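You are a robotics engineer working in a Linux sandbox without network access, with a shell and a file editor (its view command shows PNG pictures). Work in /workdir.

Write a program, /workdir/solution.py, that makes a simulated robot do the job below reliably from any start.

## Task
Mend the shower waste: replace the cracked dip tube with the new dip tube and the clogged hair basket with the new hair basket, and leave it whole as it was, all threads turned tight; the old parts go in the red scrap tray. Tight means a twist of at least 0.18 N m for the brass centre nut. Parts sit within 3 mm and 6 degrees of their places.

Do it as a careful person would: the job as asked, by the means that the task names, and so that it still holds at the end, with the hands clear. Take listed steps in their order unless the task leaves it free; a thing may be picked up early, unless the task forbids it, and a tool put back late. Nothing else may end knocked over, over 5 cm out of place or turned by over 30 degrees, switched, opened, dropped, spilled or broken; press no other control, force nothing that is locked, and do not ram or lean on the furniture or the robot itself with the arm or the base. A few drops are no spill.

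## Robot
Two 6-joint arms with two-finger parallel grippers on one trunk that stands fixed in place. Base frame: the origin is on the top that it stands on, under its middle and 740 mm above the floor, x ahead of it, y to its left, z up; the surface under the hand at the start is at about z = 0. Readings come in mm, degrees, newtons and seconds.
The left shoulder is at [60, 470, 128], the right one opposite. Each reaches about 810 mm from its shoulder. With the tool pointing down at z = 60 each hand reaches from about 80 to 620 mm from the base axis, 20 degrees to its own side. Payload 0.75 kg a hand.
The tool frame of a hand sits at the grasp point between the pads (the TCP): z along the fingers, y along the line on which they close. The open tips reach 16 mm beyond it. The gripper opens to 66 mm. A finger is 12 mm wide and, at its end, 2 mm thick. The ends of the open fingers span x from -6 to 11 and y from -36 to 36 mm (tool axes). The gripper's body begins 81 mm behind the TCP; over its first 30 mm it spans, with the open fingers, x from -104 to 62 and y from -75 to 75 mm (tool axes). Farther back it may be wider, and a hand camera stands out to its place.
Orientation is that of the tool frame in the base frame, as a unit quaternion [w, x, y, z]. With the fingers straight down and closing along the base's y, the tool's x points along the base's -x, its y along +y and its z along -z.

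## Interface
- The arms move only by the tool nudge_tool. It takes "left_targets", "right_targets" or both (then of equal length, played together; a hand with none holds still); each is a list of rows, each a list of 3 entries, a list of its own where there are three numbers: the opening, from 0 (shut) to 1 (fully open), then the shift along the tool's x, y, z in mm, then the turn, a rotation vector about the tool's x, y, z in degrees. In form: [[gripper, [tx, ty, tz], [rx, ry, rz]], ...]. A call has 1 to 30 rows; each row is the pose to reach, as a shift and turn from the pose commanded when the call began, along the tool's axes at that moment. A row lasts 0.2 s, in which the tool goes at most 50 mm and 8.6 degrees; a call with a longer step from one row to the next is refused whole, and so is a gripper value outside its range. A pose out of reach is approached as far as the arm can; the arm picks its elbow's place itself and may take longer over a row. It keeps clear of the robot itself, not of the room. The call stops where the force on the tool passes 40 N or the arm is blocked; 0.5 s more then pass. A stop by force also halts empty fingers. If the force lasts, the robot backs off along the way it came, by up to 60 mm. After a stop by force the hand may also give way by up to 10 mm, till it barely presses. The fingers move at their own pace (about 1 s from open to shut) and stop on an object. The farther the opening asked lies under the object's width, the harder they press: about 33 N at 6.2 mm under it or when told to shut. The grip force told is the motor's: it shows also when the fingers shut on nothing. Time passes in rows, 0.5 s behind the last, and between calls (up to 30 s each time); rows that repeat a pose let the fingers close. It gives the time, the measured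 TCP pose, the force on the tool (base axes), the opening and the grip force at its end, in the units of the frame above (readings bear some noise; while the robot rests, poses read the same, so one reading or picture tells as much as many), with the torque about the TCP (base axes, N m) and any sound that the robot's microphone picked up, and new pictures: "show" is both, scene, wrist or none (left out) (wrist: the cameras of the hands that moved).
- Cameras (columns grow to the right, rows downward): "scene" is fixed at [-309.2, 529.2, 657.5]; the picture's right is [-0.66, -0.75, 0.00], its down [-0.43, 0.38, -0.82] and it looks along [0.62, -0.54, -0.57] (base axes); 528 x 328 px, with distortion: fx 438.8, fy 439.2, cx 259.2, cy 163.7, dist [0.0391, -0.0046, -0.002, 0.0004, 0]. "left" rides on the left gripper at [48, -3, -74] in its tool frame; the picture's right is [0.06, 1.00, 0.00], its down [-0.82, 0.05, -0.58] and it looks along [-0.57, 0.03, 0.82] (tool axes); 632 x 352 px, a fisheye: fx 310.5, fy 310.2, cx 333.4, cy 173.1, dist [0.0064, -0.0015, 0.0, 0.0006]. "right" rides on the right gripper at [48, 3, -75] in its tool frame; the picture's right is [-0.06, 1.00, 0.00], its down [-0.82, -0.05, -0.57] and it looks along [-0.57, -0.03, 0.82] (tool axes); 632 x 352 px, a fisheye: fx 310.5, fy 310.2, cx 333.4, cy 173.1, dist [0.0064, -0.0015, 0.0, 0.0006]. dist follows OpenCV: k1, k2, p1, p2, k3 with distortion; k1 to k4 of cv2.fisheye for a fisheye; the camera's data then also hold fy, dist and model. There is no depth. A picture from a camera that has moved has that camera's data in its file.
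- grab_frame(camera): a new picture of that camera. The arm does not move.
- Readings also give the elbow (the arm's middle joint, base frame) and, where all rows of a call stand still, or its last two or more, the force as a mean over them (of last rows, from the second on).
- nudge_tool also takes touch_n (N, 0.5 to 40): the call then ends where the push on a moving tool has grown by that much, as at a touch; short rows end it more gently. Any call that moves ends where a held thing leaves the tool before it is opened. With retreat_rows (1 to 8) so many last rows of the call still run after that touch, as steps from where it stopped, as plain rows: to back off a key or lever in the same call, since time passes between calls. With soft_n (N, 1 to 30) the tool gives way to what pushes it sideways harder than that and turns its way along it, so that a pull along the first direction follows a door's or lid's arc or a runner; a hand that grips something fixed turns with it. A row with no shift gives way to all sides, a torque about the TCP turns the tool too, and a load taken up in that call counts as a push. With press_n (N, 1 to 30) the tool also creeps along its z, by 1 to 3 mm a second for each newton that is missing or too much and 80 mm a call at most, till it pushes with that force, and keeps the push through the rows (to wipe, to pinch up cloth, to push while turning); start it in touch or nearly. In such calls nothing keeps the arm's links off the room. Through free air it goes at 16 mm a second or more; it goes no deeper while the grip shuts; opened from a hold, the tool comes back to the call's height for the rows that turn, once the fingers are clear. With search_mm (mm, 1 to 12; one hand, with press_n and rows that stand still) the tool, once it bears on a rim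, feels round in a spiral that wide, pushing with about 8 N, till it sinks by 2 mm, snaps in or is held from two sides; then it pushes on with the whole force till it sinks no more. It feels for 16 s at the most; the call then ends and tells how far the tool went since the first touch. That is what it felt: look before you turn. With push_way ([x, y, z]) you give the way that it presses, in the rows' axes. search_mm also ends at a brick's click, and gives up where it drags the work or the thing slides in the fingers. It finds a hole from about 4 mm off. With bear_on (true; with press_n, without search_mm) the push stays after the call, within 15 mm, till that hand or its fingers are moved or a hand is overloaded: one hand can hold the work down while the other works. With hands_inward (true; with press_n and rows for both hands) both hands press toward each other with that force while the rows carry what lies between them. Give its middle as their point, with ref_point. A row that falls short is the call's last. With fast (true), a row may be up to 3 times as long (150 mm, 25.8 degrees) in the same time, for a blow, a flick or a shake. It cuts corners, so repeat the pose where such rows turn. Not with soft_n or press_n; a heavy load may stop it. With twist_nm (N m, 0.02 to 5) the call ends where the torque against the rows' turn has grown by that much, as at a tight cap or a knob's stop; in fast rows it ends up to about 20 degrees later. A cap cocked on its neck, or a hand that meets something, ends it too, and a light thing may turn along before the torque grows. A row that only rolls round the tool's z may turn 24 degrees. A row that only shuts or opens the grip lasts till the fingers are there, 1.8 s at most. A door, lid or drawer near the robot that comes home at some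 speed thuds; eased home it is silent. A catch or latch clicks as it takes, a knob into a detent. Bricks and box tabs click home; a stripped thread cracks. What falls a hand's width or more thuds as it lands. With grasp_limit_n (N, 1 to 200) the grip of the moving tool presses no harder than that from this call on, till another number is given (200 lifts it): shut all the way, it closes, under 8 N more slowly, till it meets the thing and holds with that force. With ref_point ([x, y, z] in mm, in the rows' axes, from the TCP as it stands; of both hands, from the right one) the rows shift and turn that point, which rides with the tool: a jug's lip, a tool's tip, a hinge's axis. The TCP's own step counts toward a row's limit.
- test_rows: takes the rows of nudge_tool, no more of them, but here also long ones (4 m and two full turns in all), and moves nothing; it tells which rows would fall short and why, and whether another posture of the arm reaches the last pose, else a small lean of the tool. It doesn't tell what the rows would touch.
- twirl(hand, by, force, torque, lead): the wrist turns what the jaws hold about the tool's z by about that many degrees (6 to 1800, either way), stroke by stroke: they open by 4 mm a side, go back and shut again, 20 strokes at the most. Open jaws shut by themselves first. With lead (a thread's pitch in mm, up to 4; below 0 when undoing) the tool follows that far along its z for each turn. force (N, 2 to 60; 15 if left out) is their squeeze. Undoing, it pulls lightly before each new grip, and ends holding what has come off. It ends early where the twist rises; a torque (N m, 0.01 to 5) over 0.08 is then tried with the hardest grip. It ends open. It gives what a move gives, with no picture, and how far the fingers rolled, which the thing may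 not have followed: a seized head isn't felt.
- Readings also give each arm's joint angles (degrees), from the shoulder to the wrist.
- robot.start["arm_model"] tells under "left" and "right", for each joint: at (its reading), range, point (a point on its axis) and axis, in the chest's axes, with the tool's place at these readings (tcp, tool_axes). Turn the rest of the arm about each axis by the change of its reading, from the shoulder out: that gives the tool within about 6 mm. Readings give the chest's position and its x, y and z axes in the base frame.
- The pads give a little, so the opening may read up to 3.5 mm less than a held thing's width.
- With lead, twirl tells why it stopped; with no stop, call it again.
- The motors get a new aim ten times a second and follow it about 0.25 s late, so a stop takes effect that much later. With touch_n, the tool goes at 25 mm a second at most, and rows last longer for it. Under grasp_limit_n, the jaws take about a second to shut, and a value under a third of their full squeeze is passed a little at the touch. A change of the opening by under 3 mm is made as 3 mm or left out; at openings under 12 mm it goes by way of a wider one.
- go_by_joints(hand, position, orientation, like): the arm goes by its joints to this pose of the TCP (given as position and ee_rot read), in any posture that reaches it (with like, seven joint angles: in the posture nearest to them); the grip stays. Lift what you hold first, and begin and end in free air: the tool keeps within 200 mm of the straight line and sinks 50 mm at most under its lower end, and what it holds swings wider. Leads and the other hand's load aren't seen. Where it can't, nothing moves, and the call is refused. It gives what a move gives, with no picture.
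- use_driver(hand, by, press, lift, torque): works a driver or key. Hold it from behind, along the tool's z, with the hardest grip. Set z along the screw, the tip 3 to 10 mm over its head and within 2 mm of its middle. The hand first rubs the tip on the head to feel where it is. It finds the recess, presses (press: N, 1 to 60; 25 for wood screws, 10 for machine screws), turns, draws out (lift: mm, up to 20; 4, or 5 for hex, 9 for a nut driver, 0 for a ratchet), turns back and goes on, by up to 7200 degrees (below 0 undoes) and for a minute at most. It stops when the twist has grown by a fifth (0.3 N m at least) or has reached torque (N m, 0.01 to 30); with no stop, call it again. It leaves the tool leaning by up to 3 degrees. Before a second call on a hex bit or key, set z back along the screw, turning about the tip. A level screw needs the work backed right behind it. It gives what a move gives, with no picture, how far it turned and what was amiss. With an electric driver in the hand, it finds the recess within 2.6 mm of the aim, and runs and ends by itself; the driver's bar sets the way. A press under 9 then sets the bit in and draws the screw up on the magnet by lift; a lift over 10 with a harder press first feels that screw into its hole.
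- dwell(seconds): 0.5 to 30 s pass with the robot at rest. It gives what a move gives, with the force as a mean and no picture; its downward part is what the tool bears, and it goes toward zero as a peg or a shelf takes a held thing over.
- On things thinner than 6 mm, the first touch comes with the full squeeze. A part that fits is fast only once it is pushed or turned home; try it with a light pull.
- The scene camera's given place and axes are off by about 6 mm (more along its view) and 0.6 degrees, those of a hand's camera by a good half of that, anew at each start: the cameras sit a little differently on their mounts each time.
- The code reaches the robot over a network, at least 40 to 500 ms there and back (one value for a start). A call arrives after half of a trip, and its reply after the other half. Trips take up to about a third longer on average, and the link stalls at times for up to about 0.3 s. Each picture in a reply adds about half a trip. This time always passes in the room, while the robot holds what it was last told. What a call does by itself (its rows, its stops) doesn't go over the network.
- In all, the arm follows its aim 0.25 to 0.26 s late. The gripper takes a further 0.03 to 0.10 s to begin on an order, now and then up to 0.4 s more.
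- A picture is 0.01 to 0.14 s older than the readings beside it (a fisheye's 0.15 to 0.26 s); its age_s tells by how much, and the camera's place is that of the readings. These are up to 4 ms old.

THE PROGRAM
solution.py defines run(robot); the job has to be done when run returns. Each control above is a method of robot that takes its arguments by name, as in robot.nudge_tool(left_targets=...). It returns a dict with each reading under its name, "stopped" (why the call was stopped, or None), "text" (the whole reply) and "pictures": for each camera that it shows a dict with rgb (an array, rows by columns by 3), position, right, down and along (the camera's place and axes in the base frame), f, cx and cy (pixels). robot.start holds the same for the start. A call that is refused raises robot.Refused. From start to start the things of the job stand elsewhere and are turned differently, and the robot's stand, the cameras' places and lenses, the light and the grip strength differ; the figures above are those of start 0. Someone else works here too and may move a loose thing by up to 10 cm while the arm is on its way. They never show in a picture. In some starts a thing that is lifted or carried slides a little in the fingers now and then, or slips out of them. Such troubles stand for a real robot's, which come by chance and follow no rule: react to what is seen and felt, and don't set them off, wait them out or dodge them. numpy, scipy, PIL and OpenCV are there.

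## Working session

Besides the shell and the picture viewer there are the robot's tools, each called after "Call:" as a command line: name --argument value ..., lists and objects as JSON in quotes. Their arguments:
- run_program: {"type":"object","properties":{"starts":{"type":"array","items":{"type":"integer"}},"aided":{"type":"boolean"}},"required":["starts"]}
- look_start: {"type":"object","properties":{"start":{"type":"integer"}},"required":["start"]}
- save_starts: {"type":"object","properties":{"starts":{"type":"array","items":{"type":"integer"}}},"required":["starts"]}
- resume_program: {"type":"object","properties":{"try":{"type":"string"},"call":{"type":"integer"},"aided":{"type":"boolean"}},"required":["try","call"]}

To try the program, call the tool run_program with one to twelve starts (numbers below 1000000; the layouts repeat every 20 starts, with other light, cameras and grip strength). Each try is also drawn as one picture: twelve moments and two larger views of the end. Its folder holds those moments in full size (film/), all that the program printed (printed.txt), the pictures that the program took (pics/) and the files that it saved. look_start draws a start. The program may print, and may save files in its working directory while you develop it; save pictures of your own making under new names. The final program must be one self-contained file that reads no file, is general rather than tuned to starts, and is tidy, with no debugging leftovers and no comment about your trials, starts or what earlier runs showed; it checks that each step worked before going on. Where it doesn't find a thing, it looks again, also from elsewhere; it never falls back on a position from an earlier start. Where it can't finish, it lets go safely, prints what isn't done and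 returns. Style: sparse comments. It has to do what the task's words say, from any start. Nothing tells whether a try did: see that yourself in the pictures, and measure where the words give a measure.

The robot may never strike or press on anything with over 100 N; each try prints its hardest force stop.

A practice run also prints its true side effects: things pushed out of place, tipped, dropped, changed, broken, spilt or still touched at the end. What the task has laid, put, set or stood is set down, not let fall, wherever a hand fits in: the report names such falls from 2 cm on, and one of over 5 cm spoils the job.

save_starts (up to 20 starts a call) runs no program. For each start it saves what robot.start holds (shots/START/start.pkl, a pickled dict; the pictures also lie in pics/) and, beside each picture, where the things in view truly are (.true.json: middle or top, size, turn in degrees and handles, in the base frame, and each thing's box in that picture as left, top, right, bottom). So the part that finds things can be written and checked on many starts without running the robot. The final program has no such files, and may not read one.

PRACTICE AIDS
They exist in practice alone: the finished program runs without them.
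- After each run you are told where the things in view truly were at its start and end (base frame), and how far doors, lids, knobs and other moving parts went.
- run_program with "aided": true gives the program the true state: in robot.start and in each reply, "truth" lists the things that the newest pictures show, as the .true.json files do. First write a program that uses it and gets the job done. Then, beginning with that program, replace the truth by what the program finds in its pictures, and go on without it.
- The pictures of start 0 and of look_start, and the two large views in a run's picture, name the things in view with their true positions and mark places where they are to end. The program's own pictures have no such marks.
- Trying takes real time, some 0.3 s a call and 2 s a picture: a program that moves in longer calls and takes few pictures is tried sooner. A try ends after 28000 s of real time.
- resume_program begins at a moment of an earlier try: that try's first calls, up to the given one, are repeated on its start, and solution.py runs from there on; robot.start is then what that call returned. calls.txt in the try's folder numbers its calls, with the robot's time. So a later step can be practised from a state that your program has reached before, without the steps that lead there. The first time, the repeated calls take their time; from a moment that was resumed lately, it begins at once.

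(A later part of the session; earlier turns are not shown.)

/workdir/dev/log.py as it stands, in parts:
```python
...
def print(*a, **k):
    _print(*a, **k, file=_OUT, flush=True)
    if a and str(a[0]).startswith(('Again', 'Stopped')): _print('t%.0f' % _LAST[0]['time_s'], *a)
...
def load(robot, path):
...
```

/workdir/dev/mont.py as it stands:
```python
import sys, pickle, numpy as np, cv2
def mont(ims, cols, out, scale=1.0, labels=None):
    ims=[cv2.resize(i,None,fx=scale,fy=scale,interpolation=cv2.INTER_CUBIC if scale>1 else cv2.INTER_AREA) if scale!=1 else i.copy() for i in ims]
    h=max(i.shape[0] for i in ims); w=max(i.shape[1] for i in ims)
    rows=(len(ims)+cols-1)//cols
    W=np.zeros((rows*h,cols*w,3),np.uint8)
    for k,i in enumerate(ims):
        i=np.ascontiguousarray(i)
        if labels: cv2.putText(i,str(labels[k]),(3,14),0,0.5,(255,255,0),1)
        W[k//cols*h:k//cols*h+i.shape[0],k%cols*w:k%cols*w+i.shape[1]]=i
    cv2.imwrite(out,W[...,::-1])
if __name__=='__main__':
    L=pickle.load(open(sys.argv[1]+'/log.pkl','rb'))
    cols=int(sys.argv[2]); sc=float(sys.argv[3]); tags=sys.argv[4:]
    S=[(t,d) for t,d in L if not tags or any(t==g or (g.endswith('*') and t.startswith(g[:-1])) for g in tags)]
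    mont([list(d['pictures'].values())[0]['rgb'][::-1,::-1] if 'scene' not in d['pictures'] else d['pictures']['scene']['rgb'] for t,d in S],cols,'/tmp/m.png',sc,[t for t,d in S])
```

```bash
cd /workdir && cat src/d_job.py
```

```text
class Thing:
    """Something round to look for; its tint shows on the ring (radius, height)."""

    def __init__(self, name, shape, ring=None, tint=None):
        self.name, self.shape, self.ring, self.tint = name, shape, ring, tint
        self.pose = None

    def seen_in(self, view, prior, spread, depth=5.0, lean=3.0, others=(), least=0.4):
        pose = view.fit(self.shape, prior, spread, depth, lean, others)
        if pose.score * min(1, pose.seen / 0.3) < least or angle(pose.axis, prior.axis) > 12 + lean:
            return None
        if self.tint and norm(view.tint(pose, *self.ring) - self.tint) > 0.22:
            return None
        return pose


class Part(Thing):
    """Heights of its foot in the waste: seat when home, entry when it first meets it.
    The fingertips go down to tips above its foot and shut to width."""

    def __init__(self, name, shape, seat, entry, tips, width, ring=None, tint=None):
        super().__init__(name, shape, ring, tint)
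        self.seat, self.entry, self.tips, self.width = seat, entry, tips, width

    def grasp(self, pose, yaw, tilt):
        axes = swing(UP, pose.axis) @ down(yaw, tilt)
        t = np.radians(tilt)
        pad = np.array([0.3 if self.width < 30 else 2.5, 0, 11])
        return pose.at(self.tips + 6.1 * np.sin(t) + 5.6 * np.cos(t)) - axes @ pad, axes


SURVEY = [(250, 110, 0), (140, 130, 0), (170, 280, 0), (70, 290, -85)]
HOME = np.array([150.0, 320.0, 220.0])
TIP = np.array([3.4, 0.0, 16.6])
CLEAR = 118.0  # height above everything on the table
STROKE, LOOSE = 200.0, 84.0  # degrees of one turn of the wrist; the nut's height at the thread's start
AJAR = 0.58
FEEL = [np.zeros(3)] * 3 + [r * heading(a) for r in (1.2, 2.2) for a in (0, 180, 90, 270)]


class Job:
    def __init__(self, robot):
        self.arms = self.left, self.right = Arm(robot, 'left'), Arm(robot, 'right')
        self.cover = Part('cover', COVER, 67, 74.5, 34, 22.6)
        self.nut = Part('nut', NUT, 76, 89, 2.5, 25.5, (9, 14), (0.12, 0.62))
        self.old_basket = Part('clogged basket', OLD_BASKET, 45, 89, 23.5, 47.5, (20.5, 30), (0.1, 0.32))
        self.old_tube = Part('cracked tube', TUBE, 18, 40.5, 38.5, 47.5, (37, 37), (0.05, 0.35))
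        self.new_tube = Part('new tube', TUBE, 18, 40.5, 38.5, 47.5, (37, 37), (0.0, 0.04))
        self.new_basket = Part('new basket', BASKET, 45, 89, 22, 47, (20.5, 30), (-0.3, -0.1))
        self.waste = Thing('waste', SHUT)
        self.stack = [self.old_tube, self.old_basket, self.nut, self.cover]
        self.tray = self.room = self.worker = self.helper = None

    def restack(self, stack):
        self.stack, self.waste.shape = stack, BODY
        for part in stack:
            self.waste.shape = self.waste.shape.carrying(part.shape, part.seat, part is self.cover)

    def unstack(self, part):
        self.restack([other for other in self.stack if other is not part])

    # ---- getting about and looking

    def travel(self, arm, position, axes, grip=None):
        """Goes to a pose by way of a safe height; False if it is out of reach."""
        height = CLEAR + (norm(arm.hold.foot) - 12 if arm.load else 22)
        legs = [(position, axes, grip)]
        if norm((position - arm.position)[:2]) > 30 or angle(arm.axes[:, 0], axes[:, 0]) > 30:
            if position[2] < height - 8:
                legs.insert(0, (np.r_[position[:2], height], axes, grip))
            if arm.position[2] < height - 8:
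                legs.insert(0, (np.r_[arm.position[:2], height], arm.axes, None))
        for leg in legs:
            if arm.move(*leg)['stopped']:
                return False
        if norm(arm.position - position) > 12:
            arm.move(position, axes)
        return norm(arm.position - position) < 15

    def withdraw(self, arm):
        if norm(arm.position - HOME * [1, arm.side, 1]) > 30:
            self.travel(arm, HOME * [1, arm.side, 1], down(-40 * arm.side), 1.0)

    def use(self, arm):
        self.withdraw(self.left if arm is self.right else self.right)
        return arm

    def peek(self, arm, point, yaw, gap=45.0):
        """A picture with the point between the open fingers, gap ahead of them."""
        tilt = arm.slant(point + gap * UP - 20 * heading(arm.toward(point)))
        axes = down(arm.toward(point), tilt) if tilt > 12 else turn(-tilt * heading(arm.toward(point) + 90)) @ down(yaw)
        self.travel(arm, point + axes @ [gap / 3, 0, -gap], axes, 1.0)
        return arm.look()

    def search(self, arm, thing):
        """Looks for a thing from high up, at several places round where it last was."""
        floor = Pose(np.r_[thing.pose.foot[:2], 2])
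        way = arm.toward(floor.foot)
        for shift in (0 * UP, 80 * heading(way + 180), 90 * heading(way + 90), 90 * heading(way - 90)):
            point = floor.at(60) + shift
            point[0] = max(point[0], 150 - abs(point[1]) / 1.2)
            pose = thing.seen_in(self.peek(arm, point, way, 170), floor, 170, 8, 4, least=0.5)
            if pose:
                return pose
        raise Trouble(f'the {thing.name} was not found')

    def find(self, arm, thing, yaw):
        """Brings the hand over a thing and measures where it is."""
        for _ in range(4):
            view = self.peek(arm, thing.pose.at(thing.shape.height), yaw)
            flat = thing in (self.waste, self.nut, self.cover)
            pose = thing.seen_in(view, Pose(thing.pose.foot), 25, 3, 0.5 if flat else 3)
            near = pose and norm(pose.foot - thing.pose.foot) < 18
            thing.pose = pose or self.search(arm, thing)
            if near:
                return view
        raise Trouble(f'the {thing.name} was not seen clearly')

    def seated(self, view, part, height):
        """The part's height in the waste, if it stands there upright at about this height."""
        waste = self.waste.pose
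        pose = part.seen_in(view, waste.raised(height), 4, 8, 4, [(BODY, waste)], 0.3)
        if pose and waste.offset(pose.at(part.shape.height))[0] < 2.5 and angle(pose.axis, waste.axis) < 5:
            return waste.offset(pose.foot)[1]
        return None

    def locate(self, arm, part):
        """Finds out where a part went that got away."""
        self.unstack(part)
        self.release(arm, part)
        if self.waste.pose.offset(part.pose.foot)[0] < 90:
            view, waste = self.find(arm, self.waste, arm.toward(self.waste.pose.foot)), self.waste.pose
            for height in np.linspace(part.seat, part.entry, 4):
                pose = part.seen_in(view, waste.raised(height), 12, 8, 10, [(BODY, waste)], 0.45)
                if pose:
                    part.pose = pose
                    return
        part.pose = self.search(arm, part)

    def survey(self):
        shots = []
        for arm in self.arms:
            for x, y, yaw in SURVEY:
                arm.move([x, y * arm.side, 250], down(yaw * arm.side))
                shots.append((arm, arm.look(), arm.joints))
        fits = [view.fit(SHUT, Pose([260, -20, 0]), 170, 15, 4) for _, view, _ in shots[0:2] + shots[4:6]]
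        waste = max(fits, key=lambda p: p.score * min(1, p.seen / 0.7))
        for arm in self.arms:
            way = arm.toward(waste.foot)
            for swivel, least in ((0, 0), (-0.8 * way, 0), (0, 25)):
                tilt = max(least, arm.slant(waste.at(165) - 50 * heading(way)))
                axes = down(way, tilt) @ turn([0, 0, -swivel])
                arm.move(waste.at(100) + axes @ [35, 0, -75], axes)
                shots.append((arm, arm.look(), arm.joints))
            self.withdraw(arm)
        sightings = []
        for arm, view, joints in shots:
            pose, (position, axes, _) = view.fit(SHUT, waste, 28, 15, 4), arm.kinematics(joints)
            if pose.score > 0.4 and pose.seen > 0.55:
                sightings.append((arm, joints, (pose.at(90) - position) @ axes, pose.axis @ axes))
        self.waste.pose = calibrate(self.arms, sightings)
        for arm, view, joints in shots:
            position, axes, _ = arm.kinematics(joints + arm.offsets)
            view.eye, view.axes = position + axes @ arm.eye, axes @ arm.gaze
        views = [view for _, view, _ in shots]
        self.tray = find_tray(views[4:8])
        for part in (self.new_tube, self.new_basket):
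            poses = [part.seen_in(view, Pose([280, 230, 5]), 170, least=0.5) for view in views[:3]]
            part.pose = max(filter(None, poses), key=lambda p: p.score * p.seen, default=Pose([280, 230, 5]))
        self.worker, self.helper = sorted(self.arms, key=lambda arm: norm(self.waste.pose.foot - arm.shoulder))
        views = []
        for arm in (self.helper, self.worker):
            for x in (-20, 100):
                arm.move([x, 235 * arm.side, 250], down(0))
                views.append(arm.look())
        self.room = find_room(views)

    # ---- handling

    def take(self, arm, part, yaw, tilt=0.0):
        """Shuts the fingers on a part that was just seen."""
        for _ in range(3):
            position, axes = part.grasp(part.pose, yaw, tilt)
            above = position + max(24, part.shape.height - part.tips + 12) * UP
            if not self.travel(arm, above, axes, min(1.0, (part.width + 22) / 66)):
                break
            arm.settle(position + 14 * UP, axes, 1.5, 4, 2)
            arm.settle(position, axes, 1.0, 1.0, 4)
            pose = part.seen_in(arm.look(), part.pose, 6, 2, 1.5, least=0.3)
            if pose is None:
                break
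            part.pose = Pose(pose.foot, part.pose.axis)
            miss = part.grasp(part.pose, yaw, tilt)[0] - arm.position
            if norm(miss[:2]) < 2.5 and abs(miss[2]) < 2:
                arm.keep(part.pose)
                arm.hold.foot[1] = 0
                arm.rest(0.0)
                if abs(arm.width - part.width) < 4:
                    arm.load = part
                    return
                break
        self.release(arm, part)
        raise Retry(f'the {part.name} could not be gripped')

    def fetch(self, arm, part, yaw, tilt=0.0):
        """Picks up a part that is loose."""
        self.find(arm, part, yaw)
        self.take(arm, part, yaw, max(tilt, arm.slant(part.pose.at(CLEAR + 40))))
        arm.move(arm.position + 20 * UP)
        arm.move(arm.position + 30 * UP)

    def release(self, arm, part):
        arm.load = None
        arm.move(force=0 * UP)
        arm.rest(min(1.0, (part.width + 14) / 66))
        arm.move(arm.position + 35 * UP)

    def check_load(self, arm):
        """Measures how the part lies in the fingers."""
        view = arm.look()
        pose = arm.load.seen_in(view, arm.held(), 5, 4, 3, least=0.3) or arm.load.seen_in(view, arm.held(), 15, 15, 15, least=0.35)
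        if pose:
            arm.keep(pose)
        return view

    def see_waste(self, arm):
        """Measures the held part and the waste under it in one picture."""
        pose = self.waste.seen_in(self.check_load(arm), self.waste.pose, 10, 2, 0.5, [(arm.load.shape, arm.held())])
        self.waste.pose = Pose((pose or self.waste.pose).foot)
        return pose

    def lift_out(self, arm, part):
        """Draws the held part out of the waste; False if what lies under it comes along."""
        position, axes = arm.position, arm.axes
        arm.move(position + 11 * UP, axes)
        under, pose = (self.old_tube, self.waste.pose.raised(18)) if part is self.old_basket else (self.waste, self.waste.pose)
        seen = under.seen_in(self.check_load(arm), pose.raised(4), 8, 10, 4, [(part.shape, arm.held())])
        if seen and seen.foot[2] > pose.foot[2] + 5:
            arm.move(position, axes, force=-2 * UP)
            return False
        self.unstack(part)
        for height in range(25, int(part.entry - part.seat) + 30, 20):
            arm.move(position + height * UP, axes)
        return True

    def set_down(self, arm, foot, yaw):
        """Stands the held part there; False if it meets something on the way down."""
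        part = arm.load
        if not self.travel(arm, *arm.placing(foot + 60 * UP, yaw)):
            return False
        self.check_load(arm)
        for height in (30, 8):
            arm.move(*arm.placing(foot + height * UP, yaw), touch_n=12 if height < 10 else 16)
            if arm.held().foot[2] > foot[2] + height + 6:
                arm.move(*arm.placing(foot + 80 * UP, yaw))
                return False
        arm.move(*arm.placing(foot, yaw), force=-3 * UP)
        part.pose = Pose(np.r_[arm.held().foot[:2], foot[2]])
        self.release(arm, part)
        return True

    def park(self, arm, yaw):
        """Stands the held part on the bare table between the arm's foot and the post."""
        def distance(point):
            return np.linalg.norm(CELLS - point[:2], axis=2)

        room = self.room
        for part in (self.cover, self.nut):
            if part is not arm.load and part not in self.stack:
                room = np.minimum(room, distance(part.pose.foot) - part.shape.radius)
        cost = distance(np.array([70, 200 * arm.side])) + 10 * np.maximum(0, max(arm.load.shape.radius + 20, 45) - room)
        cost[(distance(0 * UP) < 150) | (abs(distance(arm.shoulder) - 350) > 125) | (room < arm.load.shape.radius + 5)] = np.inf
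        for _ in range(5):
            spot = np.r_[CELLS.reshape(-1, 2)[cost.argmin()], 0]
            print('spot', spot, room.flat[cost.argmin()])
            if np.isfinite(cost.min()) and self.set_down(arm, spot, yaw):
                return
            cost[distance(spot) < 45] = np.inf
        raise Trouble(f'there is no room for the {arm.load.name}')

    def waste_is_there(self, arm, yaw):
        """A wide part hides the waste from above, so it is then seen from the side."""
        part, waste = arm.load, self.waste.pose
        if part.shape.radius < 30:
            return self.travel(arm, *arm.placing(waste.at(CLEAR - 8), yaw)) and self.see_waste(arm)
        way = arm.toward(waste.foot)
        self.travel(arm, *arm.placing(waste.at(CLEAR) - 165 * heading(way), way + 95 * arm.side))
        view = self.check_load(arm)
        view.hide(part.shape, arm.held())
        pose = self.waste.seen_in(view, waste, 14, 3, 0.5, least=0.22)
        print('sight', pose and (pose.foot - waste.foot, round(pose.score, 2), round(pose.seen, 2)))
        return pose and norm(pose.foot - waste.foot) < 12 and self.travel(arm, *arm.placing(waste.at(CLEAR - 8), yaw))

    def insert(self, arm, part, yaw):
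        """Sets the held part into the waste; where it lands on the rim, it is lifted and tried again."""
        if self.waste_is_there(arm, yaw):
            arm.move(*arm.placing(self.waste.pose.at(max(part.entry + 14, 68)), yaw))
            for shift in FEEL:
                for first in (True, False):
                    self.see_waste(arm)
                    waste = self.waste.pose
                    if first or norm((arm.held().foot - waste.foot - shift)[:2]) > 0.9:
                        arm.settle(*arm.placing(waste.at(part.entry + 4) + shift, yaw), 0.6, 1.5, 4)
                arm.move(*arm.placing(waste.at(max(part.entry - 7, part.seat)) + shift, yaw))
                print('peck', shift, '%.1f' % waste.offset(arm.held().foot)[1], arm.reply[arm.name + '_force'])
                if waste.offset(arm.held().foot)[1] < part.entry - 2.8:
                    return
                arm.move(*arm.placing(waste.at(part.entry + 7) + shift, yaw))
        self.park(arm, yaw)
        self.find(arm, self.waste, yaw)
        raise Retry(f'the {part.name} did not go in')

    def press_home(self, arm, height, yaw, forces):
        waste = self.waste.pose
        for step in np.arange(waste.offset(arm.held().foot)[1] - 15, height + 4, -15):
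            arm.move(*arm.placing(waste.at(step), yaw))
        for force in forces:
            arm.move(*arm.placing(waste.at(height), yaw), force=-force * UP)
            print('press', force, '%.1f' % waste.offset(arm.held().foot)[1])
            if waste.offset(arm.held().foot)[1] < height + 1.5:
                break

    def leave_seated(self, arm, part, yaw, within):
        self.release(arm, part)
        self.restack(self.stack + [part])
        part.pose = self.waste.pose.raised(part.seat)
        height = self.seated(self.find(arm, self.waste, yaw), part, part.seat)
        print(part.name, 'seated', height); tr(arm, 'new', 'cover', 'nut', 'body')
        if height is None or height > part.seat + within:
            raise Lost(arm, part)

    # ---- the cover

    def hold_down(self, arm):
        """Sets the shut fingertips, coming in low, on the ledge between the cover and the flange's edge."""
        way = arm.toward(self.waste.pose.foot)
        inward, axes, radius = heading(way), down(way, 55) @ turn([0, 0, -90 * arm.side]), 58.5
        spot = self.waste.pose.at(100) - radius * inward
        arm.move(spot - 130 * inward + 106 * UP, down(way + 90 * arm.side), grip=1.0)
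        arm.move(spot - 50 * axes[:, 2], axes)
        pose = self.waste.seen_in(arm.look(), self.waste.pose, 14, 6, 1.5, least=0.3)
        arm.rest(0.0)
        for _ in range(4 if pose else 0):
            spot = pose.at(75.5) - radius * inward - axes @ TIP
            arm.settle(spot + 7 * UP, axes, 0.8, 2.5, 4)
            arm.move(spot, axes, force=-2 * UP)
            pose = self.waste.seen_in(arm.look(), pose, 6, 3, 1.5, least=0.3) or pose
            beside, height = pose.offset(arm.position + arm.axes @ TIP)
            print('ledge %.1f %.1f' % (beside, height))
            if 58.3 < beside < 61.2 and abs(height - 75) < 2.5:
                return arm.position, axes
            radius += np.clip(59.7 - beside, -2, 2) * 0.7
            arm.move(spot + 8 * UP - 3 * inward, axes)
        raise Retry('the waste could not be held down')

    def let_up(self, arm):
        way = arm.toward(self.waste.pose.foot)
        arm.move(arm.position + 8 * UP - 45 * arm.axes[:, 2])
        arm.move(self.waste.pose.at(206) - 190 * heading(way), down(way + 90 * arm.side), grip=1.0)
        self.withdraw(arm)

    def cover_yaw(self):
        """The fingers close in line with the helper's, so that the waste cannot tip toward them."""
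        return self.helper.toward(self.waste.pose.foot) + 70 * self.helper.side

    def pull_cover(self, arm, helper, yaw):
        part, ledge = self.cover, self.hold_down(helper)
        push = 0.25 * heading(helper.toward(self.waste.pose.foot)) - UP
        self.find(arm, self.waste, yaw)
        part.pose = self.waste.pose.raised(part.seat)
        self.take(arm, part, yaw)
        position, axes = arm.position, arm.axes
        for force in range(6, 36, 4):
            if force != 10:
                helper.move(*ledge, force=max(10, force - 4) * push)
            popped = 'pop' in arm.move(position, axes, force=force * UP)['text']
            print('pull', force, arm.position - position, helper.position - ledge[0])
            if popped or arm.position[2] > position[2] + 9:
                arm.move(position + 32 * UP, axes)
                break
            if helper.read(arm.reply) and helper.position[2] < ledge[0][2] - 5:
                break
        helper.read(arm.reply)
        if arm.position[2] < position[2] + 25 or norm(helper.position - ledge[0]) > 6:
            arm.move(position, axes, force=-2 * UP)
            self.release(arm, part)
            raise Retry('the cover did not come off')
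        self.unstack(part)

    def open_cover(self):
        arm, yaw = self.use(self.worker), self.cover_yaw()
        if self.cover in self.stack:
            self.find(arm, self.waste, yaw)
            arm.move(arm.position + 30 * UP - 30 * heading(arm.toward(arm.position)))
            try:
                self.pull_cover(arm, self.helper, yaw)
            finally:
                self.let_up(self.helper)
        else:
            self.fetch(arm, self.cover, yaw)
        self.park(arm, yaw)

    def close_cover(self):
        arm, part, yaw = self.use(self.worker), self.cover, self.cover_yaw()
        self.find(arm, self.waste, yaw)
        self.fetch(arm, part, yaw)
        self.insert(arm, part, yaw)
        for force in range(4, 36, 5):
            arm.move(*arm.placing(self.waste.pose.at(part.seat), yaw), force=-force * UP)
            print('push', force, '%.1f' % self.waste.pose.offset(arm.held().foot)[1], arm.reply[arm.name + '_force'])
            if 'click' in arm.reply['text']:
                break
        self.leave_seated(arm, part, yaw, 1.5)

    # ---- the nut

    def nut_yaw(self):
        return 0.35 * self.worker.toward(self.waste.pose.foot)

    def centre_on_nut(self, arm, height, yaw):
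        """Measures the nut between the open fingers and corrects their place; gives its height, if it is seen."""
        view = arm.look()
        self.waste.pose = Pose((self.waste.seen_in(view, self.waste.pose, 6, 2, 0.5) or self.waste.pose).foot)
        seen = self.seated(view, self.nut, height)
        position, axes = self.nut.grasp(self.waste.pose.raised(max(self.nut.seat + 0.5, seen or height)), yaw, 0)
        if norm(arm.position - position) > 1.5:
            arm.settle(position, axes, 1.0, 1.0, 4)
        return seen

    def grip_nut(self, arm, height, yaw, press):
        """Turns the open fingers to yaw, shuts them on the nut and bears down, so that the waste stays put."""
        arm.move(force=0 * UP)
        arm.roll(bearing(-arm.axes[:, 0]) - yaw, AJAR)
        seen = self.centre_on_nut(arm, height, yaw)
        arm.rest(0.0)
        arm.move(force=-press * UP)
        return seen

    def undo_nut(self):
        arm, part, yaw = self.use(self.worker), self.nut, self.nut_yaw()
        if part not in self.stack:
            self.fetch(arm, part, yaw)
            return self.park(arm, yaw)
        start = yaw - STROKE / 2
        height = self.seated(self.find(arm, self.waste, yaw), part, part.seat + 3) or part.seat
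        self.travel(arm, *part.grasp(self.waste.pose.raised(height + 20), start, 0), AJAR)
        self.centre_on_nut(arm, height, start)
        self.grip_nut(arm, height, start, 12)
        arm.roll(-45, step=5)
        arm.move(force=0 * UP)
        arm.roll(45 - STROKE)
        for stroke in range(1, 25):
            arm.roll(STROKE, AJAR)
            height = min(LOOSE, height + 0.7)
            if stroke % 3 == 1:
                height = self.centre_on_nut(arm, height, start) or height
                print('%.1f' % height, end=' ')
            arm.roll(-STROKE, 0.0)
            if height > LOOSE - 0.8 and stroke % 3 == 0:
                arm.load = part
                arm.keep(self.waste.pose.raised(LOOSE))
                if self.lift_out(arm, part):
                    return self.park(arm, yaw)
                print('nut still on')
                arm.load = None
                arm.move(force=0 * UP)
        self.release(arm, part)
        raise Retry('the nut did not come off')

    def run_nut_down(self, arm, start):
        """Turns the nut until it meets its seat; gives the twist that the wrist reads while the nut runs free."""
        height, drags = LOOSE, []
        for stroke in range(20):
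            height = self.grip_nut(arm, height - 0.6, start, 6) or height - 0.7
            near = height < self.nut.seat + 1.3
            print('%.1f' % height, end=' ')
            if stroke > 5 and height > LOOSE - 1.5:
                break
            if not arm.roll(STROKE, step=7 if near else 20, twist_nm=0.1 if near else 0.2)['stopped']:
                drags.append(arm.twist())
            elif near:
                return np.median(drags)
        self.release(arm, self.nut)
        raise Retry('the nut did not run down')

    def do_up_nut(self):
        arm, part, yaw = self.use(self.worker), self.nut, self.nut_yaw()
        if part in self.stack:
            self.undo_nut()
        self.fetch(arm, part, yaw)
        self.insert(arm, part, yaw)
        self.press_home(arm, LOOSE, yaw, (3,))
        arm.load = None
        self.restack(self.stack + [part])
        drag = self.run_nut_down(arm, yaw + STROKE / 2)
        for enough in (0.33, 0.3, 0.27, 0.24, 0.22):
            self.grip_nut(arm, part.seat, yaw + 20, 6)
            twists = [0]
            while len(twists) < 15 and min(twists[-2:]) < 0.33:
                arm.roll(3)
                twists.append(arm.twist() - drag)
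            print('twists', np.round(np.array(twists) * 100).astype(int))
            if np.convolve(twists, [0.5, 0.5]).max() >= enough:
                return self.release(arm, part)
        self.release(arm, part)
        raise Trouble('the nut did not get tight')

    # ---- the tube and the basket

    def in_tray(self, part):
        middle, way = self.tray
        return (abs((part.pose.at(part.shape.height / 2) - middle) @ turn(way * UP))[:2] < [90, 70]).all()

    def scrap(self, part):
        arm = self.use(self.right)
        yaw, tilt = arm.toward(self.waste.pose.foot), arm.slant(self.waste.pose.at(CLEAR + 40))
        if part in self.stack:
            self.find(arm, self.waste, yaw)
            part.pose = self.waste.pose.raised(part.seat)
            self.take(arm, part, yaw, tilt)
            if not self.lift_out(arm, part):
                self.release(arm, part)
                part.tips += 1
                raise Retry(f'the {part.name} is stuck')
        elif self.in_tray(part):
            return
        else:
            self.fetch(arm, part, arm.toward(part.pose.foot))
        for attempt in range(6):
            spot = self.tray_spot(part)
            yaw = arm.toward(spot)
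            aside = 2.4 * part.shape.radius * (-1) ** attempt * heading(yaw - 90)
            self.travel(arm, *arm.placing(spot + (CLEAR + 20 * attempt) * UP + aside - 40 * heading(yaw), yaw))
            view = self.check_load(arm)
            view.hide(part.shape, arm.held())
            tray = find_tray([view], self.tray)
            print('tray', self.tray, tray)
            self.tray = tray or self.tray
            if tray and norm(self.tray_spot(part) - spot) < 25 and self.set_down(arm, self.tray_spot(part), yaw):
                break
        else:
            raise Trouble('no place was found in the tray')
        view = self.peek(arm, part.pose.at(30), yaw, 150)
        self.tray = find_tray([view], self.tray) or self.tray
        if not (part.seen_in(view, part.pose, 15) and self.in_tray(part)):
            raise Lost(arm, part)

    def tray_spot(self, part):
        spots = [self.tray[0] + along * heading(self.tray[1]) for along in (-50, 50)]
        return spots[0] if part is self.old_basket else max(spots, key=lambda spot: norm(spot - self.old_basket.pose.foot))

    def fit_spare(self, part):
        arm = self.use(self.left)
        self.fetch(arm, part, arm.toward(part.pose.foot), arm.slant(self.waste.pose.at(CLEAR + 40)))
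        yaw = arm.toward(self.waste.pose.foot)
        self.insert(arm, part, yaw)
        self.press_home(arm, part.seat, yaw, (3, 8, 14))
        self.leave_seated(arm, part, yaw, 4)

    # ---- the whole job

    def steps(self):
        return [('find the parts', self.survey),
                ('take off the cover', self.open_cover),
                ('undo the nut', self.undo_nut),
                ('scrap the clogged basket', lambda: self.scrap(self.old_basket)),
                ('scrap the cracked tube', lambda: self.scrap(self.old_tube)),
                ('fit the new tube', lambda: self.fit_spare(self.new_tube)),
                ('fit the new basket', lambda: self.fit_spare(self.new_basket)),
                ('tighten the nut', self.do_up_nut),
                ('put on the cover', self.close_cover)]

    def attempt(self, step):
        for _ in range(6):
            try:
                return step()
            except Retry as retry:
                reason = str(retry)
            except Lost as lost:
                arm, part = lost.args
                reason = f'the {part.name} got away'
                self.locate(arm, part)
            print(f'Again: {reason}.')
        raise Trouble(reason)

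    def leave(self):
        for arm in sorted(self.arms, key=lambda arm: arm.load is not None):
            if arm.load:
                with suppress(Trouble, Lost):
                    self.park(arm, bearing(-arm.axes[:, 0]))
            if not arm.load:
                self.withdraw(arm)


def run(robot):
    job = Job(robot)
    steps = job.steps()
    try:
        while steps:
            job.attempt(steps[0][1])
            steps.pop(0)
    except (Trouble, robot.Refused) as trouble:
        print(f'Stopped, as {trouble}. Not done: {", ".join(name for name, _ in steps)}.')
    job.leave()
```

```bash
cd /workdir && cat dev/log.py dev/b.sh dev/mk.sh dev/show.py dev/ls.py; ls runs | tail -20; nproc
```

```text
import pickle as _pk, time as _tm
np.set_printoptions(precision=1, suppress=True, linewidth=200)
_LOG = []
_OUT = open('dev.txt', 'w'); _print = print
def print(*a, **k):
    _print(*a, **k, file=_OUT, flush=True)
    if a and str(a[0]).startswith(('Again', 'Stopped')): _print('t%.0f' % _LAST[0]['time_s'], *a)
_look = Arm.look
def _logged(self):
    v = _look(self)
    d = self.reply
    _LOG.append(dict(t=d['time_s'], hand=self.name, picture=d['pictures'][self.name], eye=v.eye, axes=v.axes, free=np.packbits(v.free), position=self.position, tool=self.axes, width=self.width, truth=d.get('truth'), fits=[]))
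    v.entry = _LOG[-1]
    return v
Arm.look = _logged
_fit = View.fit
def _fitted(self, shape, prior, *a, **k):
    p = _fit(self, shape, prior, *a, **k)
    if hasattr(self, 'entry'): self.entry['fits'].append((shape.edges, shape.solids, p.foot, p.axis, p.score, p.seen, prior.foot, self.eye, self.axes))
    return p
View.fit = _fitted
def dump():
    _pk.dump(_LOG, open('log.pkl', 'wb'))
def tr(arm, *names):
    for t in arm.reply.get('truth', []):
        if 'centre' in t and any(n in t['name'] for n in names): print('     T', t['name'], t['centre'], 'yaw', t['yaw'], 'tilt', t['tilt'], t['foot_top_z'])
def say(arm, tag=''):
    d = arm.reply
    x = [l for l in d['text'].split('\n') if not l.startswith(('time_s', 'left_', 'right_', 'chest', 'left joints', 'right joints', 'truth'))]
    print(f"{d['time_s']:.0f} {arm.name[0]} {tag}", arm.position, 'F', d[arm.name + '_force'], 'Tz', d[arm.name + '_wrist_torque'][2], 'w', arm.width, d['stopped'] or '', *x)
def save(job, name):
    def plain(x):
        if isinstance(x, Pose): return ('Pose', x.foot, x.axis)
        if isinstance(x, (Thing, Arm)): return ('ref', next(k for k, v in vars(job).items() if v is x))
        if isinstance(x, list): return [plain(y) for y in x]
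        return x
    st = {k: plain(getattr(job, k)) for k in ('stack', 'tray', 'room', 'worker', 'helper')}
    for k, v in vars(job).items():
        if isinstance(v, Thing): st[k + '.pose'] = plain(v.pose)
    for k in ('left', 'right'):
        for a in ('offsets', 'eye', 'gaze', 'lead', 'grip', 'load', 'hold'): st[k + '.' + a] = plain(getattr(getattr(job, k), a))
    _pk.dump((st, job.left.robot.start['arm_model']), open(name, 'wb'))
    print('[%s call %d]' % (name, _CALLS[0]))
def load(robot, path):
    st, model = _pk.load(open(path, 'rb'))
    global camera_mount
    camera_mount = lambda *a: (None, None, 1)
    robot.start.setdefault('pictures', {}).update(left=None, right=None)
    robot.start['arm_model'] = model
    job = Job(robot)
    def rich(x):
        if isinstance(x, tuple) and isinstance(x[0], str): return Pose(*x[1:]) if x[0] == 'Pose' else getattr(job, x[1])
        return [rich(y) for y in x] if isinstance(x, list) else x
    for k, v in st.items():
        o, _, a = k.rpartition('.'); setattr(getattr(job, o) if o else job, a, rich(v))
    for a in job.arms: a.read(robot.start)
    job.restack(job.stack)
    return job
_CALLS = [-2]
_read = Arm.read
_LAST = [None]
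def _counted(self, reply):
    if reply is not _LAST[0] and reply['time_s'] > 0 and reply is not getattr(self, 'reply', None):
        _CALLS[0] = max(_CALLS[0], 0) + 1
        x = [l for l in reply['text'].split('\n') if not l.startswith(('time_s', 'left_', 'right_', 'chest', 'left joints', 'right joints', 'truth')) and l.strip()]
        if x: print('  !', _CALLS[0], reply['time_s'], self.name, ' | '.join(x)[:200])
    _LAST[0] = reply
    return _read(self, reply)
Arm.read = _counted
def _trace(cls, name):
    f = getattr(cls, name)
    def g(self, *a, **k):
        tag = ' '.join(getattr(x, 'name', '') for x in a if hasattr(x, 'name'))
        print('%d t%.0f %s %s' % (_CALLS[0], _LAST[0]['time_s'], name, tag))
        return f(self, *a, **k)
    setattr(cls, name, g)
for _n in 'search locate take park insert hold_down open_cover undo_nut scrap fit_spare do_up_nut close_cover leave'.split():
    if hasattr(Job, _n): _trace(Job, _n)
_MOVES = []
_send = Arm.send
def _sent(self, aims, **k):
    q0 = self.joints
    r = _send(self, aims, **k)
    _MOVES.append((self.name, r['time_s'], q0, self.solve(*aims[-1], self.joints - self.offsets) + self.offsets, self.joints, self.position))
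    return r
Arm.send = _sent
_dump = dump
def dump():
    _dump(); _pk.dump(_MOVES, open('moves.pkl', 'wb'))

_RESUME = None
_steps = Job.steps
def _saving(self):
    def wrap(k, f):
        def g():
            if k and not (_RESUME and k == _RESUME[1]): save(self, 's%d.pkl' % k)
            try: return f()
            finally: dump()
        return g
    return [(n, wrap(k, f)) for k, (n, f) in enumerate(_steps(self))][_RESUME[1] if _RESUME else 0:_STOP]
Job.steps = _saving
_STOP = None
def resume(path, k):
    global _RESUME, Job
    _RESUME = path, k
    real = Job
    def fake(robot):
        global Job
        Job = real
        return load(robot, '/workdir/runs/%s/s%d.pkl' % (path, k))
    Job = fake

_leave = Job.leave
def _left(self):
    try: _leave(self)
    finally: dump()
Job.leave = _left
#!/bin/bash
# dev build: dev/b.sh ["python line to append"]
cd /workdir; echo "$1" > /tmp/extra.py; dev/mk.sh src/d_job.py dev/log.py /tmp/extra.py
#!/bin/bash
# usage: dev/mk.sh file...  -> solution.py from src parts a..c plus the given files
cd /workdir; cat src/a_head.py src/b_vision.py src/c_arm.py "$@" > solution.py; python3 -m py_compile solution.py
# usage: show.py rundir cols scale [indices|a:b] [-c]
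exec(open('/workdir/dev/vis.py').read())
def entries(run): return pickle.load(open(run+'/log.pkl','rb'))
def view_of(e):
    v=View(e['picture'],e['eye'],e['axes']); v.free=np.unpackbits(e['free'])[:v.free.size].reshape(v.free.shape); return v
def drawn(e,sc=1,crop=False,fits=True):
    v=view_of(e); items=[]
    for f in e['fits'][-4:] if fits else []:
        v.eye,v.axes=f[7:9]; items.append((Shape(f[0],f[1]),Pose(f[2],f[3])))
    return overlay(v,items,sc=sc,crop=crop,mask=False)
if __name__=='__main__':
    L=entries(sys.argv[1]); a=[x for x in sys.argv[4:] if x[0]!='-' or x[1].isdigit()]; idx=[]
    for x in a: idx+= list(range(len(L)))[slice(*[int(y) if y else None for y in x.split(':')])] if ':' in x else [int(x)%len(L)]
    idx=idx or range(len(L))
    mont([drawn(L[i],float(sys.argv[3]),'-c' in sys.argv,'-n' not in sys.argv) for i in idx],int(sys.argv[2]),'/tmp/m.png',1,['%d %s t%.0f %s'%(i,L[i]['hand'][0],L[i]['t'],' '.join('%.2f/%.1f'%(f[4],f[5]) for f in L[i]['fits'][-4:])) for i in idx])
# usage: ls.py run t0 t1 [names...] : looks and moves in a time window
import sys,pickle,numpy as np
np.set_printoptions(precision=1,suppress=True,linewidth=200)
r=sys.argv[1]; t0,t1=map(float,sys.argv[2:4]); names=sys.argv[4:]
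L=pickle.load(open(r+'/log.pkl','rb')); M=pickle.load(open(r+'/moves.pkl','rb')); out=[]
for i,e in enumerate(L):
    if t0<=e['t']<=t1:
        s='look %d %s w%.1f '%(i,e['hand'][0],e['width'])+' | '.join('%s tilt%.1f %.2f/%.2f'%(f[2],np.degrees(np.arccos(f[3][2])),f[4],f[5]) for f in e['fits'][-3:])
        for t in e['truth'] or []:
            if 'centre' in t and any(n in t['name'] for n in names): s+='\n        T %s %s tilt %s z%s'%(t['name'],t['centre'],t['tilt'],t['foot_top_z'])
        out.append((e['t'],s))
for m in M:
    if t0<=m[1]<=t1: out.append((m[1],'  move %s %s'%(m[0][0],m[5])))
for t,s in sorted(out): print('%.0f'%t,s)
032_start0
033_start0
034_start0
035_start0
035_start1
035_start2
035_start3
035_start4
035_start5
035_start6
035_start7
036_start4
037_start0
037_start10
037_start2
037_start3
037_start4
037_start5
037_start8
037_start9
2
```

```bash
cd /workdir && cat runs/037_start0/dev.txt | cut -c1-220 | head -150; cat dev/vis.py | head -60
```

```text
[s1.pkl call 38]
38 t99 open_cover 
42 t109 hold_down left
ledge 59.1 75.4
54 t132 take right cover
pull 6 [ 0.1  0.  -0.1] [ 0.1 -0.  -0. ]
  ! 63 144.5 right heard: pop
pull 10 [0.7 1.6 9.7] [ 0.  -0.  -0.1]
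67 t156 park right
spot [  68. -200.    0.] 91.08839
[s2.pkl call 76]
76 t172 undo_nut 
77.2 79.4 81.6 83.8 132 t308 park right
spot [ 132. -120.    0.] 45.07487162174513
[s3.pkl call 141]
141 t326 scrap clogged basket
144 t333 take right clogged basket
tray (array([ 268., -288.,    4.]), np.float64(-18.0)) (array([ 264., -280.,    4.]), np.float64(-18.0))
[s4.pkl call 170]
170 t376 scrap cracked tube
172 t381 take right cracked tube
tray (array([ 264., -280.,    4.]), np.float64(-18.0)) (array([ 260., -276.,    4.]), np.float64(-18.0))
[s5.pkl call 197]
197 t425 fit_spare new tube
201 t433 take left new tube
208 t444 insert left new tube
sight (array([-0.1,  0.1,  1.3]), 0.74, 0.57)
peck [0. 0. 0.] 34.8 [1.0, 0.2, 2.0]
press 3 17.2
new tube seated 20.36416534722519
     T shower waste body [286.0, -32.0, 45.0] yaw -95.0 tilt 0 [0.0, 89.0]
     T new dip tube [275.0, -31.0, 42.0] yaw 159.0 tilt 0 [18.0, 66.0]
     T new hair basket [263.0, 166.0, 19.0] yaw -88.0 tilt 0 [4.0, 34.0]
     T brass centre nut [125.0, -120.0, 7.0] yaw -121.0 tilt 0 [0.0, 14.0]
     T chrome waste cover [59.0, -201.0, 23.0] yaw -96.0 tilt 0 [0.0, 45.0]
[s6.pkl call 225]
225 t476 fit_spare new basket
228 t482 take left new basket
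235 t493 insert left new basket
peck [0. 0. 0.] 82.1 [3.4, -8.4, 0.8]
press 3 46.3
new basket seated 45.52703790013083
     T shower waste body [286.0, -32.0, 45.0] yaw -95.0 tilt 0 [0.0, 89.0]
     T new dip tube [276.0, -32.0, 42.0] yaw 159.0 tilt 0 [18.0, 66.0]
     T new hair basket [276.0, -32.0, 60.0] yaw -98.0 tilt 0 [45.0, 75.0]
     T brass centre nut [125.0, -120.0, 7.0] yaw -121.0 tilt 0 [0.0, 14.0]
     T chrome waste cover [59.0, -201.0, 23.0] yaw -96.0 tilt 0 [0.0, 45.0]
[s7.pkl call 254]
254 t522 do_up_nut 
258 t534 take right nut
265 t544 insert right nut
peck [0. 0. 0.] 84.0 [0.8, 0.9, 8.2]
press 3 84.1
84.1 83.4 82.6 81.9 81.3 80.5 79.8 79.3 78.6 77.8 77.0 76.3 75.5   ! 359 724.2 right stopped in row 14 (right hand): the torque grew by the amount asked; the commanded pose is now the measured one
twists [ 0  9 16 23 29 31 36 39]
[s8.pkl call 374]
374 t743 close_cover 
379 t753 take right cover
387 t765 insert right cover
sight (array([-1.6,  0. , -0.4]), 0.73, 0.22)
peck [0. 0. 0.] 68.9 [-0.3, 0.5, 4.5]
push 4 68.5 [1.3, 2.3, 9.1]
push 9 68.1 [-0.1, 0.7, 14.4]
  ! 406 795.4 right heard: snap
push 14 67.1 [2.9, 5.8, 21.3]
push 19 67.1 [0.3, 0.5, 22.2]
push 24 67.1 [3.2, 2.6, 30.6]
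push 29 67.0 [1.7, 2.3, 36.4]
  ! 410 801.1 right stops so far: 1, the hardest at 45 N | stopped in row 3 (right hand): the force on the tool passed its limit at 45 N (the readings are from after the stop); the commanded pose is now the measured one
  ! 411 802.1 right stops so far: 1, the hardest at 45 N
push 34 66.8 [2.3, 4.0, 3.2]
  ! 412 803.4 right stops so far: 1, the hardest at 45 N
  ! 413 804.6 right stops so far: 1, the hardest at 45 N
  ! 414 806.2 right stops so far: 1, the hardest at 45 N
  ! 415 807.6 right stops so far: 1, the hardest at 45 N
  ! 416 808.6 right stops so far: 1, the hardest at 45 N
cover seated 67.1148309725158
     T shower waste body [287.0, -31.0, 45.0] yaw -97.0 tilt 0 [0.0, 89.0]
     T new dip tube [277.0, -30.0, 42.0] yaw 157.0 tilt 0 [18.0, 66.0]
     T new hair basket [277.0, -30.0, 60.0] yaw -101.0 tilt 0 [45.0, 75.0]
     T brass centre nut [277.0, -30.0, 82.0] yaw -107.0 tilt 0 [75.0, 89.0]
     T chrome waste cover [277.0, -30.0, 90.0] yaw -95.0 tilt 0 [67.0, 112.0]
416 t809 leave 
  ! 417 813.5 right stops so far: 1, the hardest at 45 N
import sys,pickle,time,json,glob; sys.path.insert(0,'/workdir/dev')
exec(open('/workdir/src/a_head.py').read()+open('/workdir/src/b_vision.py').read()+open('/workdir/src/c_arm.py').read())
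from mont import mont
from cam import draw
np.set_printoptions(precision=2,suppress=True,linewidth=170)
def tool(d,h):
    q=d[h+'_ee_rot']; return np.array(d[h+'_position']),Rotation.from_quat([q[1],q[2],q[3],q[0]]).as_matrix()
def overlay(v,items,sc=2,g=.8,crop=True,mask=True,pad=15):
    im=(255*(v.rgb/255.)**g).astype(np.uint8)
    if mask: im[v.free==0]=im[v.free==0]*.7+np.array([0,0,60])
    im=cv2.resize(im,None,fx=sc,fy=sc,interpolation=cv2.INTER_CUBIC); U=[]
    for (sh,p),col in zip(items,[(255,0,255),(255,255,0),(0,255,255),(255,0,0)]):
        pts,_,_=v.outline(sh,p,pitch=6); uv=v.project(p.foot+pts@swing(UP,p.axis).T); draw(im,uv,col,sc,True); U.append(uv)
    if crop and U:
        U=np.vstack(U); lo=(np.clip(U.min(0)-pad,0,[600,320])*sc).astype(int); hi=(np.maximum(U.max(0)+pad,30)*sc).astype(int); im=im[lo[1]:hi[1],lo[0]:hi[0]]
    return im[::-1,::-1]
def start_truth(st):
    out={}
    for f in glob.glob(f'/workdir/shots/{st%20}/pics/*.true.json'):
        for t in json.load(open(f))['things']:
            if 'centre' in t: out[t['name']]=t
    return out
```

```bash
cd /workdir && ls shots | head -50; python3 - <<'E'
import json,glob
for s in range(20):
    fs=glob.glob(f'shots/{s}/**/*.true.json',recursive=True)
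    seen={}
    for f in fs:
        for t in json.load(open(f)) if isinstance(json.load(open(f)),list) else json.load(open(f)).get('things',[]):
            seen[t['name']]=t
    if s==0:
        for t in seen.values(): print(t)
    print(s,[(n,t.get('centre') or t.get('top')) for n,t in seen.items()])
E
```

```text
0
1
10
11
12
13
14
15
16
17
18
19
2
3
4
5
6
7
8
9
{'name': 'shower waste body', 'centre': [285.0, -32.0, 45.0], 'size': [132.0, 153.0, 89.0], 'yaw': -95.0, 'tilt': 0, 'foot_top_z': [0.0, 89.0], 'box': [68, -80, 226, 106]}
{'name': 'new dip tube', 'centre': [269.0, 302.0, 28.0], 'size': [99.0, 99.0, 48.0], 'yaw': -171.0, 'tilt': 0, 'foot_top_z': [4.0, 52.0], 'box': [433, -34, 545, 84]}
{'name': 'new hair basket', 'centre': [263.0, 166.0, 19.0], 'size': [49.0, 49.0, 30.0], 'yaw': -88.0, 'tilt': 0, 'foot_top_z': [4.0, 34.0], 'box': [318, -31, 377, 22]}
{'name': 'chrome waste cover', 'centre': [275.0, -31.0, 90.0], 'size': [116.0, 116.0, 45.0], 'yaw': -95.0, 'tilt': 0, 'foot_top_z': [67.0, 112.0], 'box': [49, -71, 199, 97]}
{'name': 'cracked dip tube', 'centre': [275.0, -31.0, 42.0], 'size': [99.0, 99.0, 48.0], 'yaw': -95.0, 'tilt': 0, 'foot_top_z': [18.0, 66.0]}
{'name': 'red scrap tray', 'centre': [252.0, -283.0, 14.0], 'size': [200.0, 240.0, 28.0], 'yaw': -108.0, 'tilt': 0, 'foot_top_z': [0.0, 28.0], 'box': [-20, -114, 134, 128]}
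{'name': 'waste spares tray', 'centre': [275.0, 235.0, 19.0], 'size': [228.0, 268.0, 38.0], 'yaw': -90.0, 'tilt': 0, 'foot_top_z': [0.0, 38.0], 'box': [294, -125, 581, 146]}
{'name': 'shower waste leaflet', 'centre': [533.0, -51.0, 133.0], 'size': [420.0, 193.0, 265.0], 'yaw': -90.0, 'tilt': 0, 'foot_top_z': [0.0, 265.0], 'box': [53, 118, 326, 390]}
0 [('shower waste body', [285.0, -32.0, 45.0]), ('new dip tube', [269.0, 302.0, 28.0]), ('new hair basket', [263.0, 166.0, 19.0]), ('chrome waste cover', [275.0, -31.0, 90.0]), ('cracked dip tube', [275.0, -31.0, 42.0]), ('red scrap tray', [252.0, -283.0, 14.0]), ('waste spares tray', [275.0, 235.0, 19.0]), ('shower waste leaflet', [533.0, -51.0, 133.0])]
1 [('shower waste body', [204.0, -27.0, 45.0]), ('new dip tube', [316.0, 295.0, 28.0]), ('new hair basket', [199.0, 262.0, 19.0]), ('chrome waste cover', [194.0, -29.0, 90.0]), ('red scrap tray', [285.0, -242.0, 14.0]), ('shower waste leaflet', [527.0, -18.0, 133.0]), ('waste spares tray', [275.0, 235.0, 19.0])]
2 [('shower waste body', [354.0, -116.0, 45.0]), ('new dip tube', [362.0, 187.0, 29.0]), ('new hair basket', [250.0, 154.0, 19.0]), ('chrome waste cover', [344.0, -120.0, 90.0]), ('red scrap tray', [288.0, -349.0, 14.0]), ('waste spares tray', [302.0, 144.0, 19.0]), ('shower waste leaflet', [570.0, -100.0, 133.0])]
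3 [('shower waste body', [335.0, 52.0, 45.0]), ('new dip tube', [387.0, 342.0, 29.0]), ('new hair basket', [250.0, 266.0, 21.0]), ('chrome waste cover', [327.0, 59.0, 90.0]), ('red scrap tray', [283.0, -230.0, 14.0]), ('waste spares tray', [320.0, 306.0, 19.0]), ('shower waste leaflet', [576.0, 117.0, 133.0]), ('thread tape reel', [462.0, 607.0, 23.0])]
4 [('shower waste body', [349.0, -59.0, 45.0]), ('new dip tube', [347.0, 194.0, 30.0]), ('new hair basket', [257.0, 219.0, 20.0]), ('chrome waste cover', [339.0, -62.0, 90.0]), ('red scrap tray', [275.0, -305.0, 14.0]), ('waste spares tray', [303.0, 216.0, 19.0]), ('shower waste leaflet', [579.0, -43.0, 133.0])]
5 [('shower waste body', [158.0, -14.0, 45.0]), ('new dip tube', [266.0, 227.0, 30.0]), ('new hair basket', [151.0, 206.0, 21.0]), ('chrome waste cover', [148.0, -13.0, 90.0]), ('red scrap tray', [183.0, -254.0, 14.0]), ('shower waste leaflet', [483.0, 43.0, 133.0]), ('waste spares tray', [221.0, 247.0, 19.0])]
6 [('shower waste body', [328.0, 40.0, 45.0]), ('new dip tube', [370.0, 265.0, 30.0]), ('new hair basket', [255.0, 245.0, 21.0]), ('chrome waste cover', [319.0, 35.0, 90.0]), ('red scrap tray', [252.0, -227.0, 14.0]), ('waste spares tray', [325.0, 285.0, 19.0]), ('shower waste leaflet', [587.0, 44.0, 133.0])]
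7 [('shower waste body', [275.0, -14.0, 45.0]), ('new dip tube', [317.0, 215.0, 30.0]), ('new hair basket', [199.0, 250.0, 19.0]), ('chrome waste cover', [268.0, -20.0, 90.0]), ('cracked dip tube', [268.0, -20.0, 42.0]), ('clogged hair basket', [268.0, -20.0, 60.0]), ('red scrap tray', [252.0, -265.0, 14.0]), ('waste spares tray', [272.0, 235.0, 19.0]), ('shower waste leaflet', [522.0, -66.0, 133.0])]
8 [('shower waste body', [295.0, -52.0, 45.0]), ('new dip tube', [256.0, 255.0, 28.0]), ('new hair basket', [267.0, 127.0, 19.0]), ('chrome waste cover', [286.0, -57.0, 90.0]), ('cracked dip tube', [286.0, -57.0, 42.0]), ('clogged hair basket', [286.0, -57.0, 60.0]), ('red scrap tray', [278.0, -327.0, 14.0]), ('waste spares tray', [255.0, 191.0, 19.0]), ('shower waste leaflet', [573.0, -72.0, 133.0])]
9 [('shower waste body', [304.0, -12.0, 45.0]), ('new dip tube', [371.0, 251.0, 28.0]), ('new hair basket', [255.0, 145.0, 21.0]), ('chrome waste cover', [294.0, -12.0, 90.0]), ('red scrap tray', [307.0, -261.0, 14.0]), ('waste spares tray', [325.0, 185.0, 19.0]), ('shower waste leaflet', [575.0, -72.0, 133.0]), ('thread tape reel', [460.0, 510.0, 8.0])]
10 [('shower waste body', [222.0, -59.0, 45.0]), ('new dip tube', [357.0, 194.0, 30.0]), ('new hair basket', [255.0, 245.0, 19.0]), ('chrome waste cover', [213.0, -64.0, 90.0]), ('red scrap tray', [323.0, -310.0, 14.0]), ('waste spares tray', [311.0, 210.0, 19.0]), ('shower waste leaflet', [578.0, -60.0, 133.0]), ('thread tape reel', [462.0, 507.0, 23.0])]
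11 [('shower waste body', [252.0, -57.0, 45.0]), ('new dip tube', [345.0, 211.0, 29.0]), ('new hair basket', [281.0, 117.0, 19.0]), ('chrome waste cover', [242.0, -59.0, 90.0]), ('cracked dip tube', [242.0, -59.0, 42.0]), ('clogged hair basket', [242.0, -59.0, 60.0]), ('red scrap tray', [311.0, -332.0, 14.0]), ('waste spares tray', [291.0, 168.0, 19.0]), ('shower waste leaflet', [570.0, 50.0, 133.0])]
12 [('shower waste body', [201.0, 6.0, 45.0]), ('new dip tube', [261.0, 274.0, 29.0]), ('new hair basket', [146.0, 245.0, 19.0]), ('chrome waste cover', [191.0, 6.0, 90.0]), ('red scrap tray', [197.0, -252.0, 14.0]), ('tap grease tub', [380.0, -560.0, 20.0]), ('waste spares tray', [225.0, 235.0, 19.0]), ('shower waste leaflet', [480.0, 13.0, 133.0]), ('thread tape reel', [362.0, 557.0, 23.0])]
13 [('shower waste body', [348.0, 12.0, 45.0]), ('new dip tube', [361.0, 246.0, 30.0]), ('new hair basket', [246.0, 228.0, 21.0]), ('chrome waste cover', [338.0, 15.0, 90.0]), ('red scrap tray', [271.0, -235.0, 14.0]), ('waste spares tray', [317.0, 267.0, 19.0]), ('shower waste leaflet', [571.0, 3.0, 133.0])]
14 [('shower waste body', [365.0, 11.0, 45.0]), ('new dip tube', [358.0, 238.0, 30.0]), ('new hair basket', [253.0, 290.0, 19.0]), ('chrome waste cover', [354.0, 12.0, 90.0]), ('red scrap tray', [275.0, -191.0, 14.0]), ('waste spares tray', [315.0, 262.0, 19.0]), ('shower waste leaflet', [577.0, 0.0, 133.0]), ('thread tape reel', [460.0, 560.0, 8.0])]
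15 [('shower waste body', [294.0, 8.0, 45.0]), ('new dip tube', [307.0, 240.0, 30.0]), ('new hair basket', [220.0, 293.0, 19.0]), ('chrome waste cover', [284.0, 7.0, 90.0]), ('red scrap tray', [255.0, -202.0, 14.0]), ('shower waste leaflet', [521.0, 53.0, 133.0]), ('waste spares tray', [264.0, 264.0, 19.0])]
16 [('shower waste body', [354.0, 11.0, 45.0]), ('new dip tube', [356.0, 234.0, 30.0]), ('new hair basket', [261.0, 275.0, 19.0]), ('chrome waste cover', [344.0, 13.0, 90.0]), ('cracked dip tube', [344.0, 13.0, 42.0]), ('red scrap tray', [265.0, -251.0, 14.0]), ('waste spares tray', [310.0, 253.0, 19.0]), ('shower waste leaflet', [569.0, 3.0, 133.0])]
17 [('shower waste body', [263.0, -2.0, 45.0]), ('new dip tube', [320.0, 215.0, 30.0]), ('new hair basket', [205.0, 195.0, 21.0]), ('chrome waste cover', [254.0, 3.0, 90.0]), ('red scrap tray', [254.0, -267.0, 14.0]), ('waste spares tray', [275.0, 235.0, 19.0]), ('shower waste leaflet', [522.0, -5.0, 133.0])]
18 [('shower waste body', [249.0, 43.0, 45.0]), ('new dip tube', [362.0, 328.0, 28.0]), ('new hair basket', [256.0, 301.0, 19.0]), ('chrome waste cover', [240.0, 46.0, 90.0]), ('cracked dip tube', [240.0, 46.0, 42.0]), ('red scrap tray', [308.0, -236.0, 14.0]), ('waste spares tray', [297.0, 279.0, 19.0]), ('shower waste leaflet', [569.0, 90.0, 133.0]), ('thread tape reel', [460.0, 610.0, 8.0])]
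19 [('shower waste body', [268.0, 22.0, 45.0]), ('new dip tube', [326.0, 303.0, 28.0]), ('new hair basket', [319.0, 187.0, 19.0]), ('chrome waste cover', [257.0, 23.0, 90.0]), ('cracked dip tube', [257.0, 23.0, 42.0]), ('clogged hair basket', [257.0, 23.0, 60.0]), ('red scrap tray', [260.0, -191.0, 14.0]), ('waste spares tray', [325.0, 235.0, 19.0]), ('shower waste leaflet', [573.0, -36.0, 133.0])]
```

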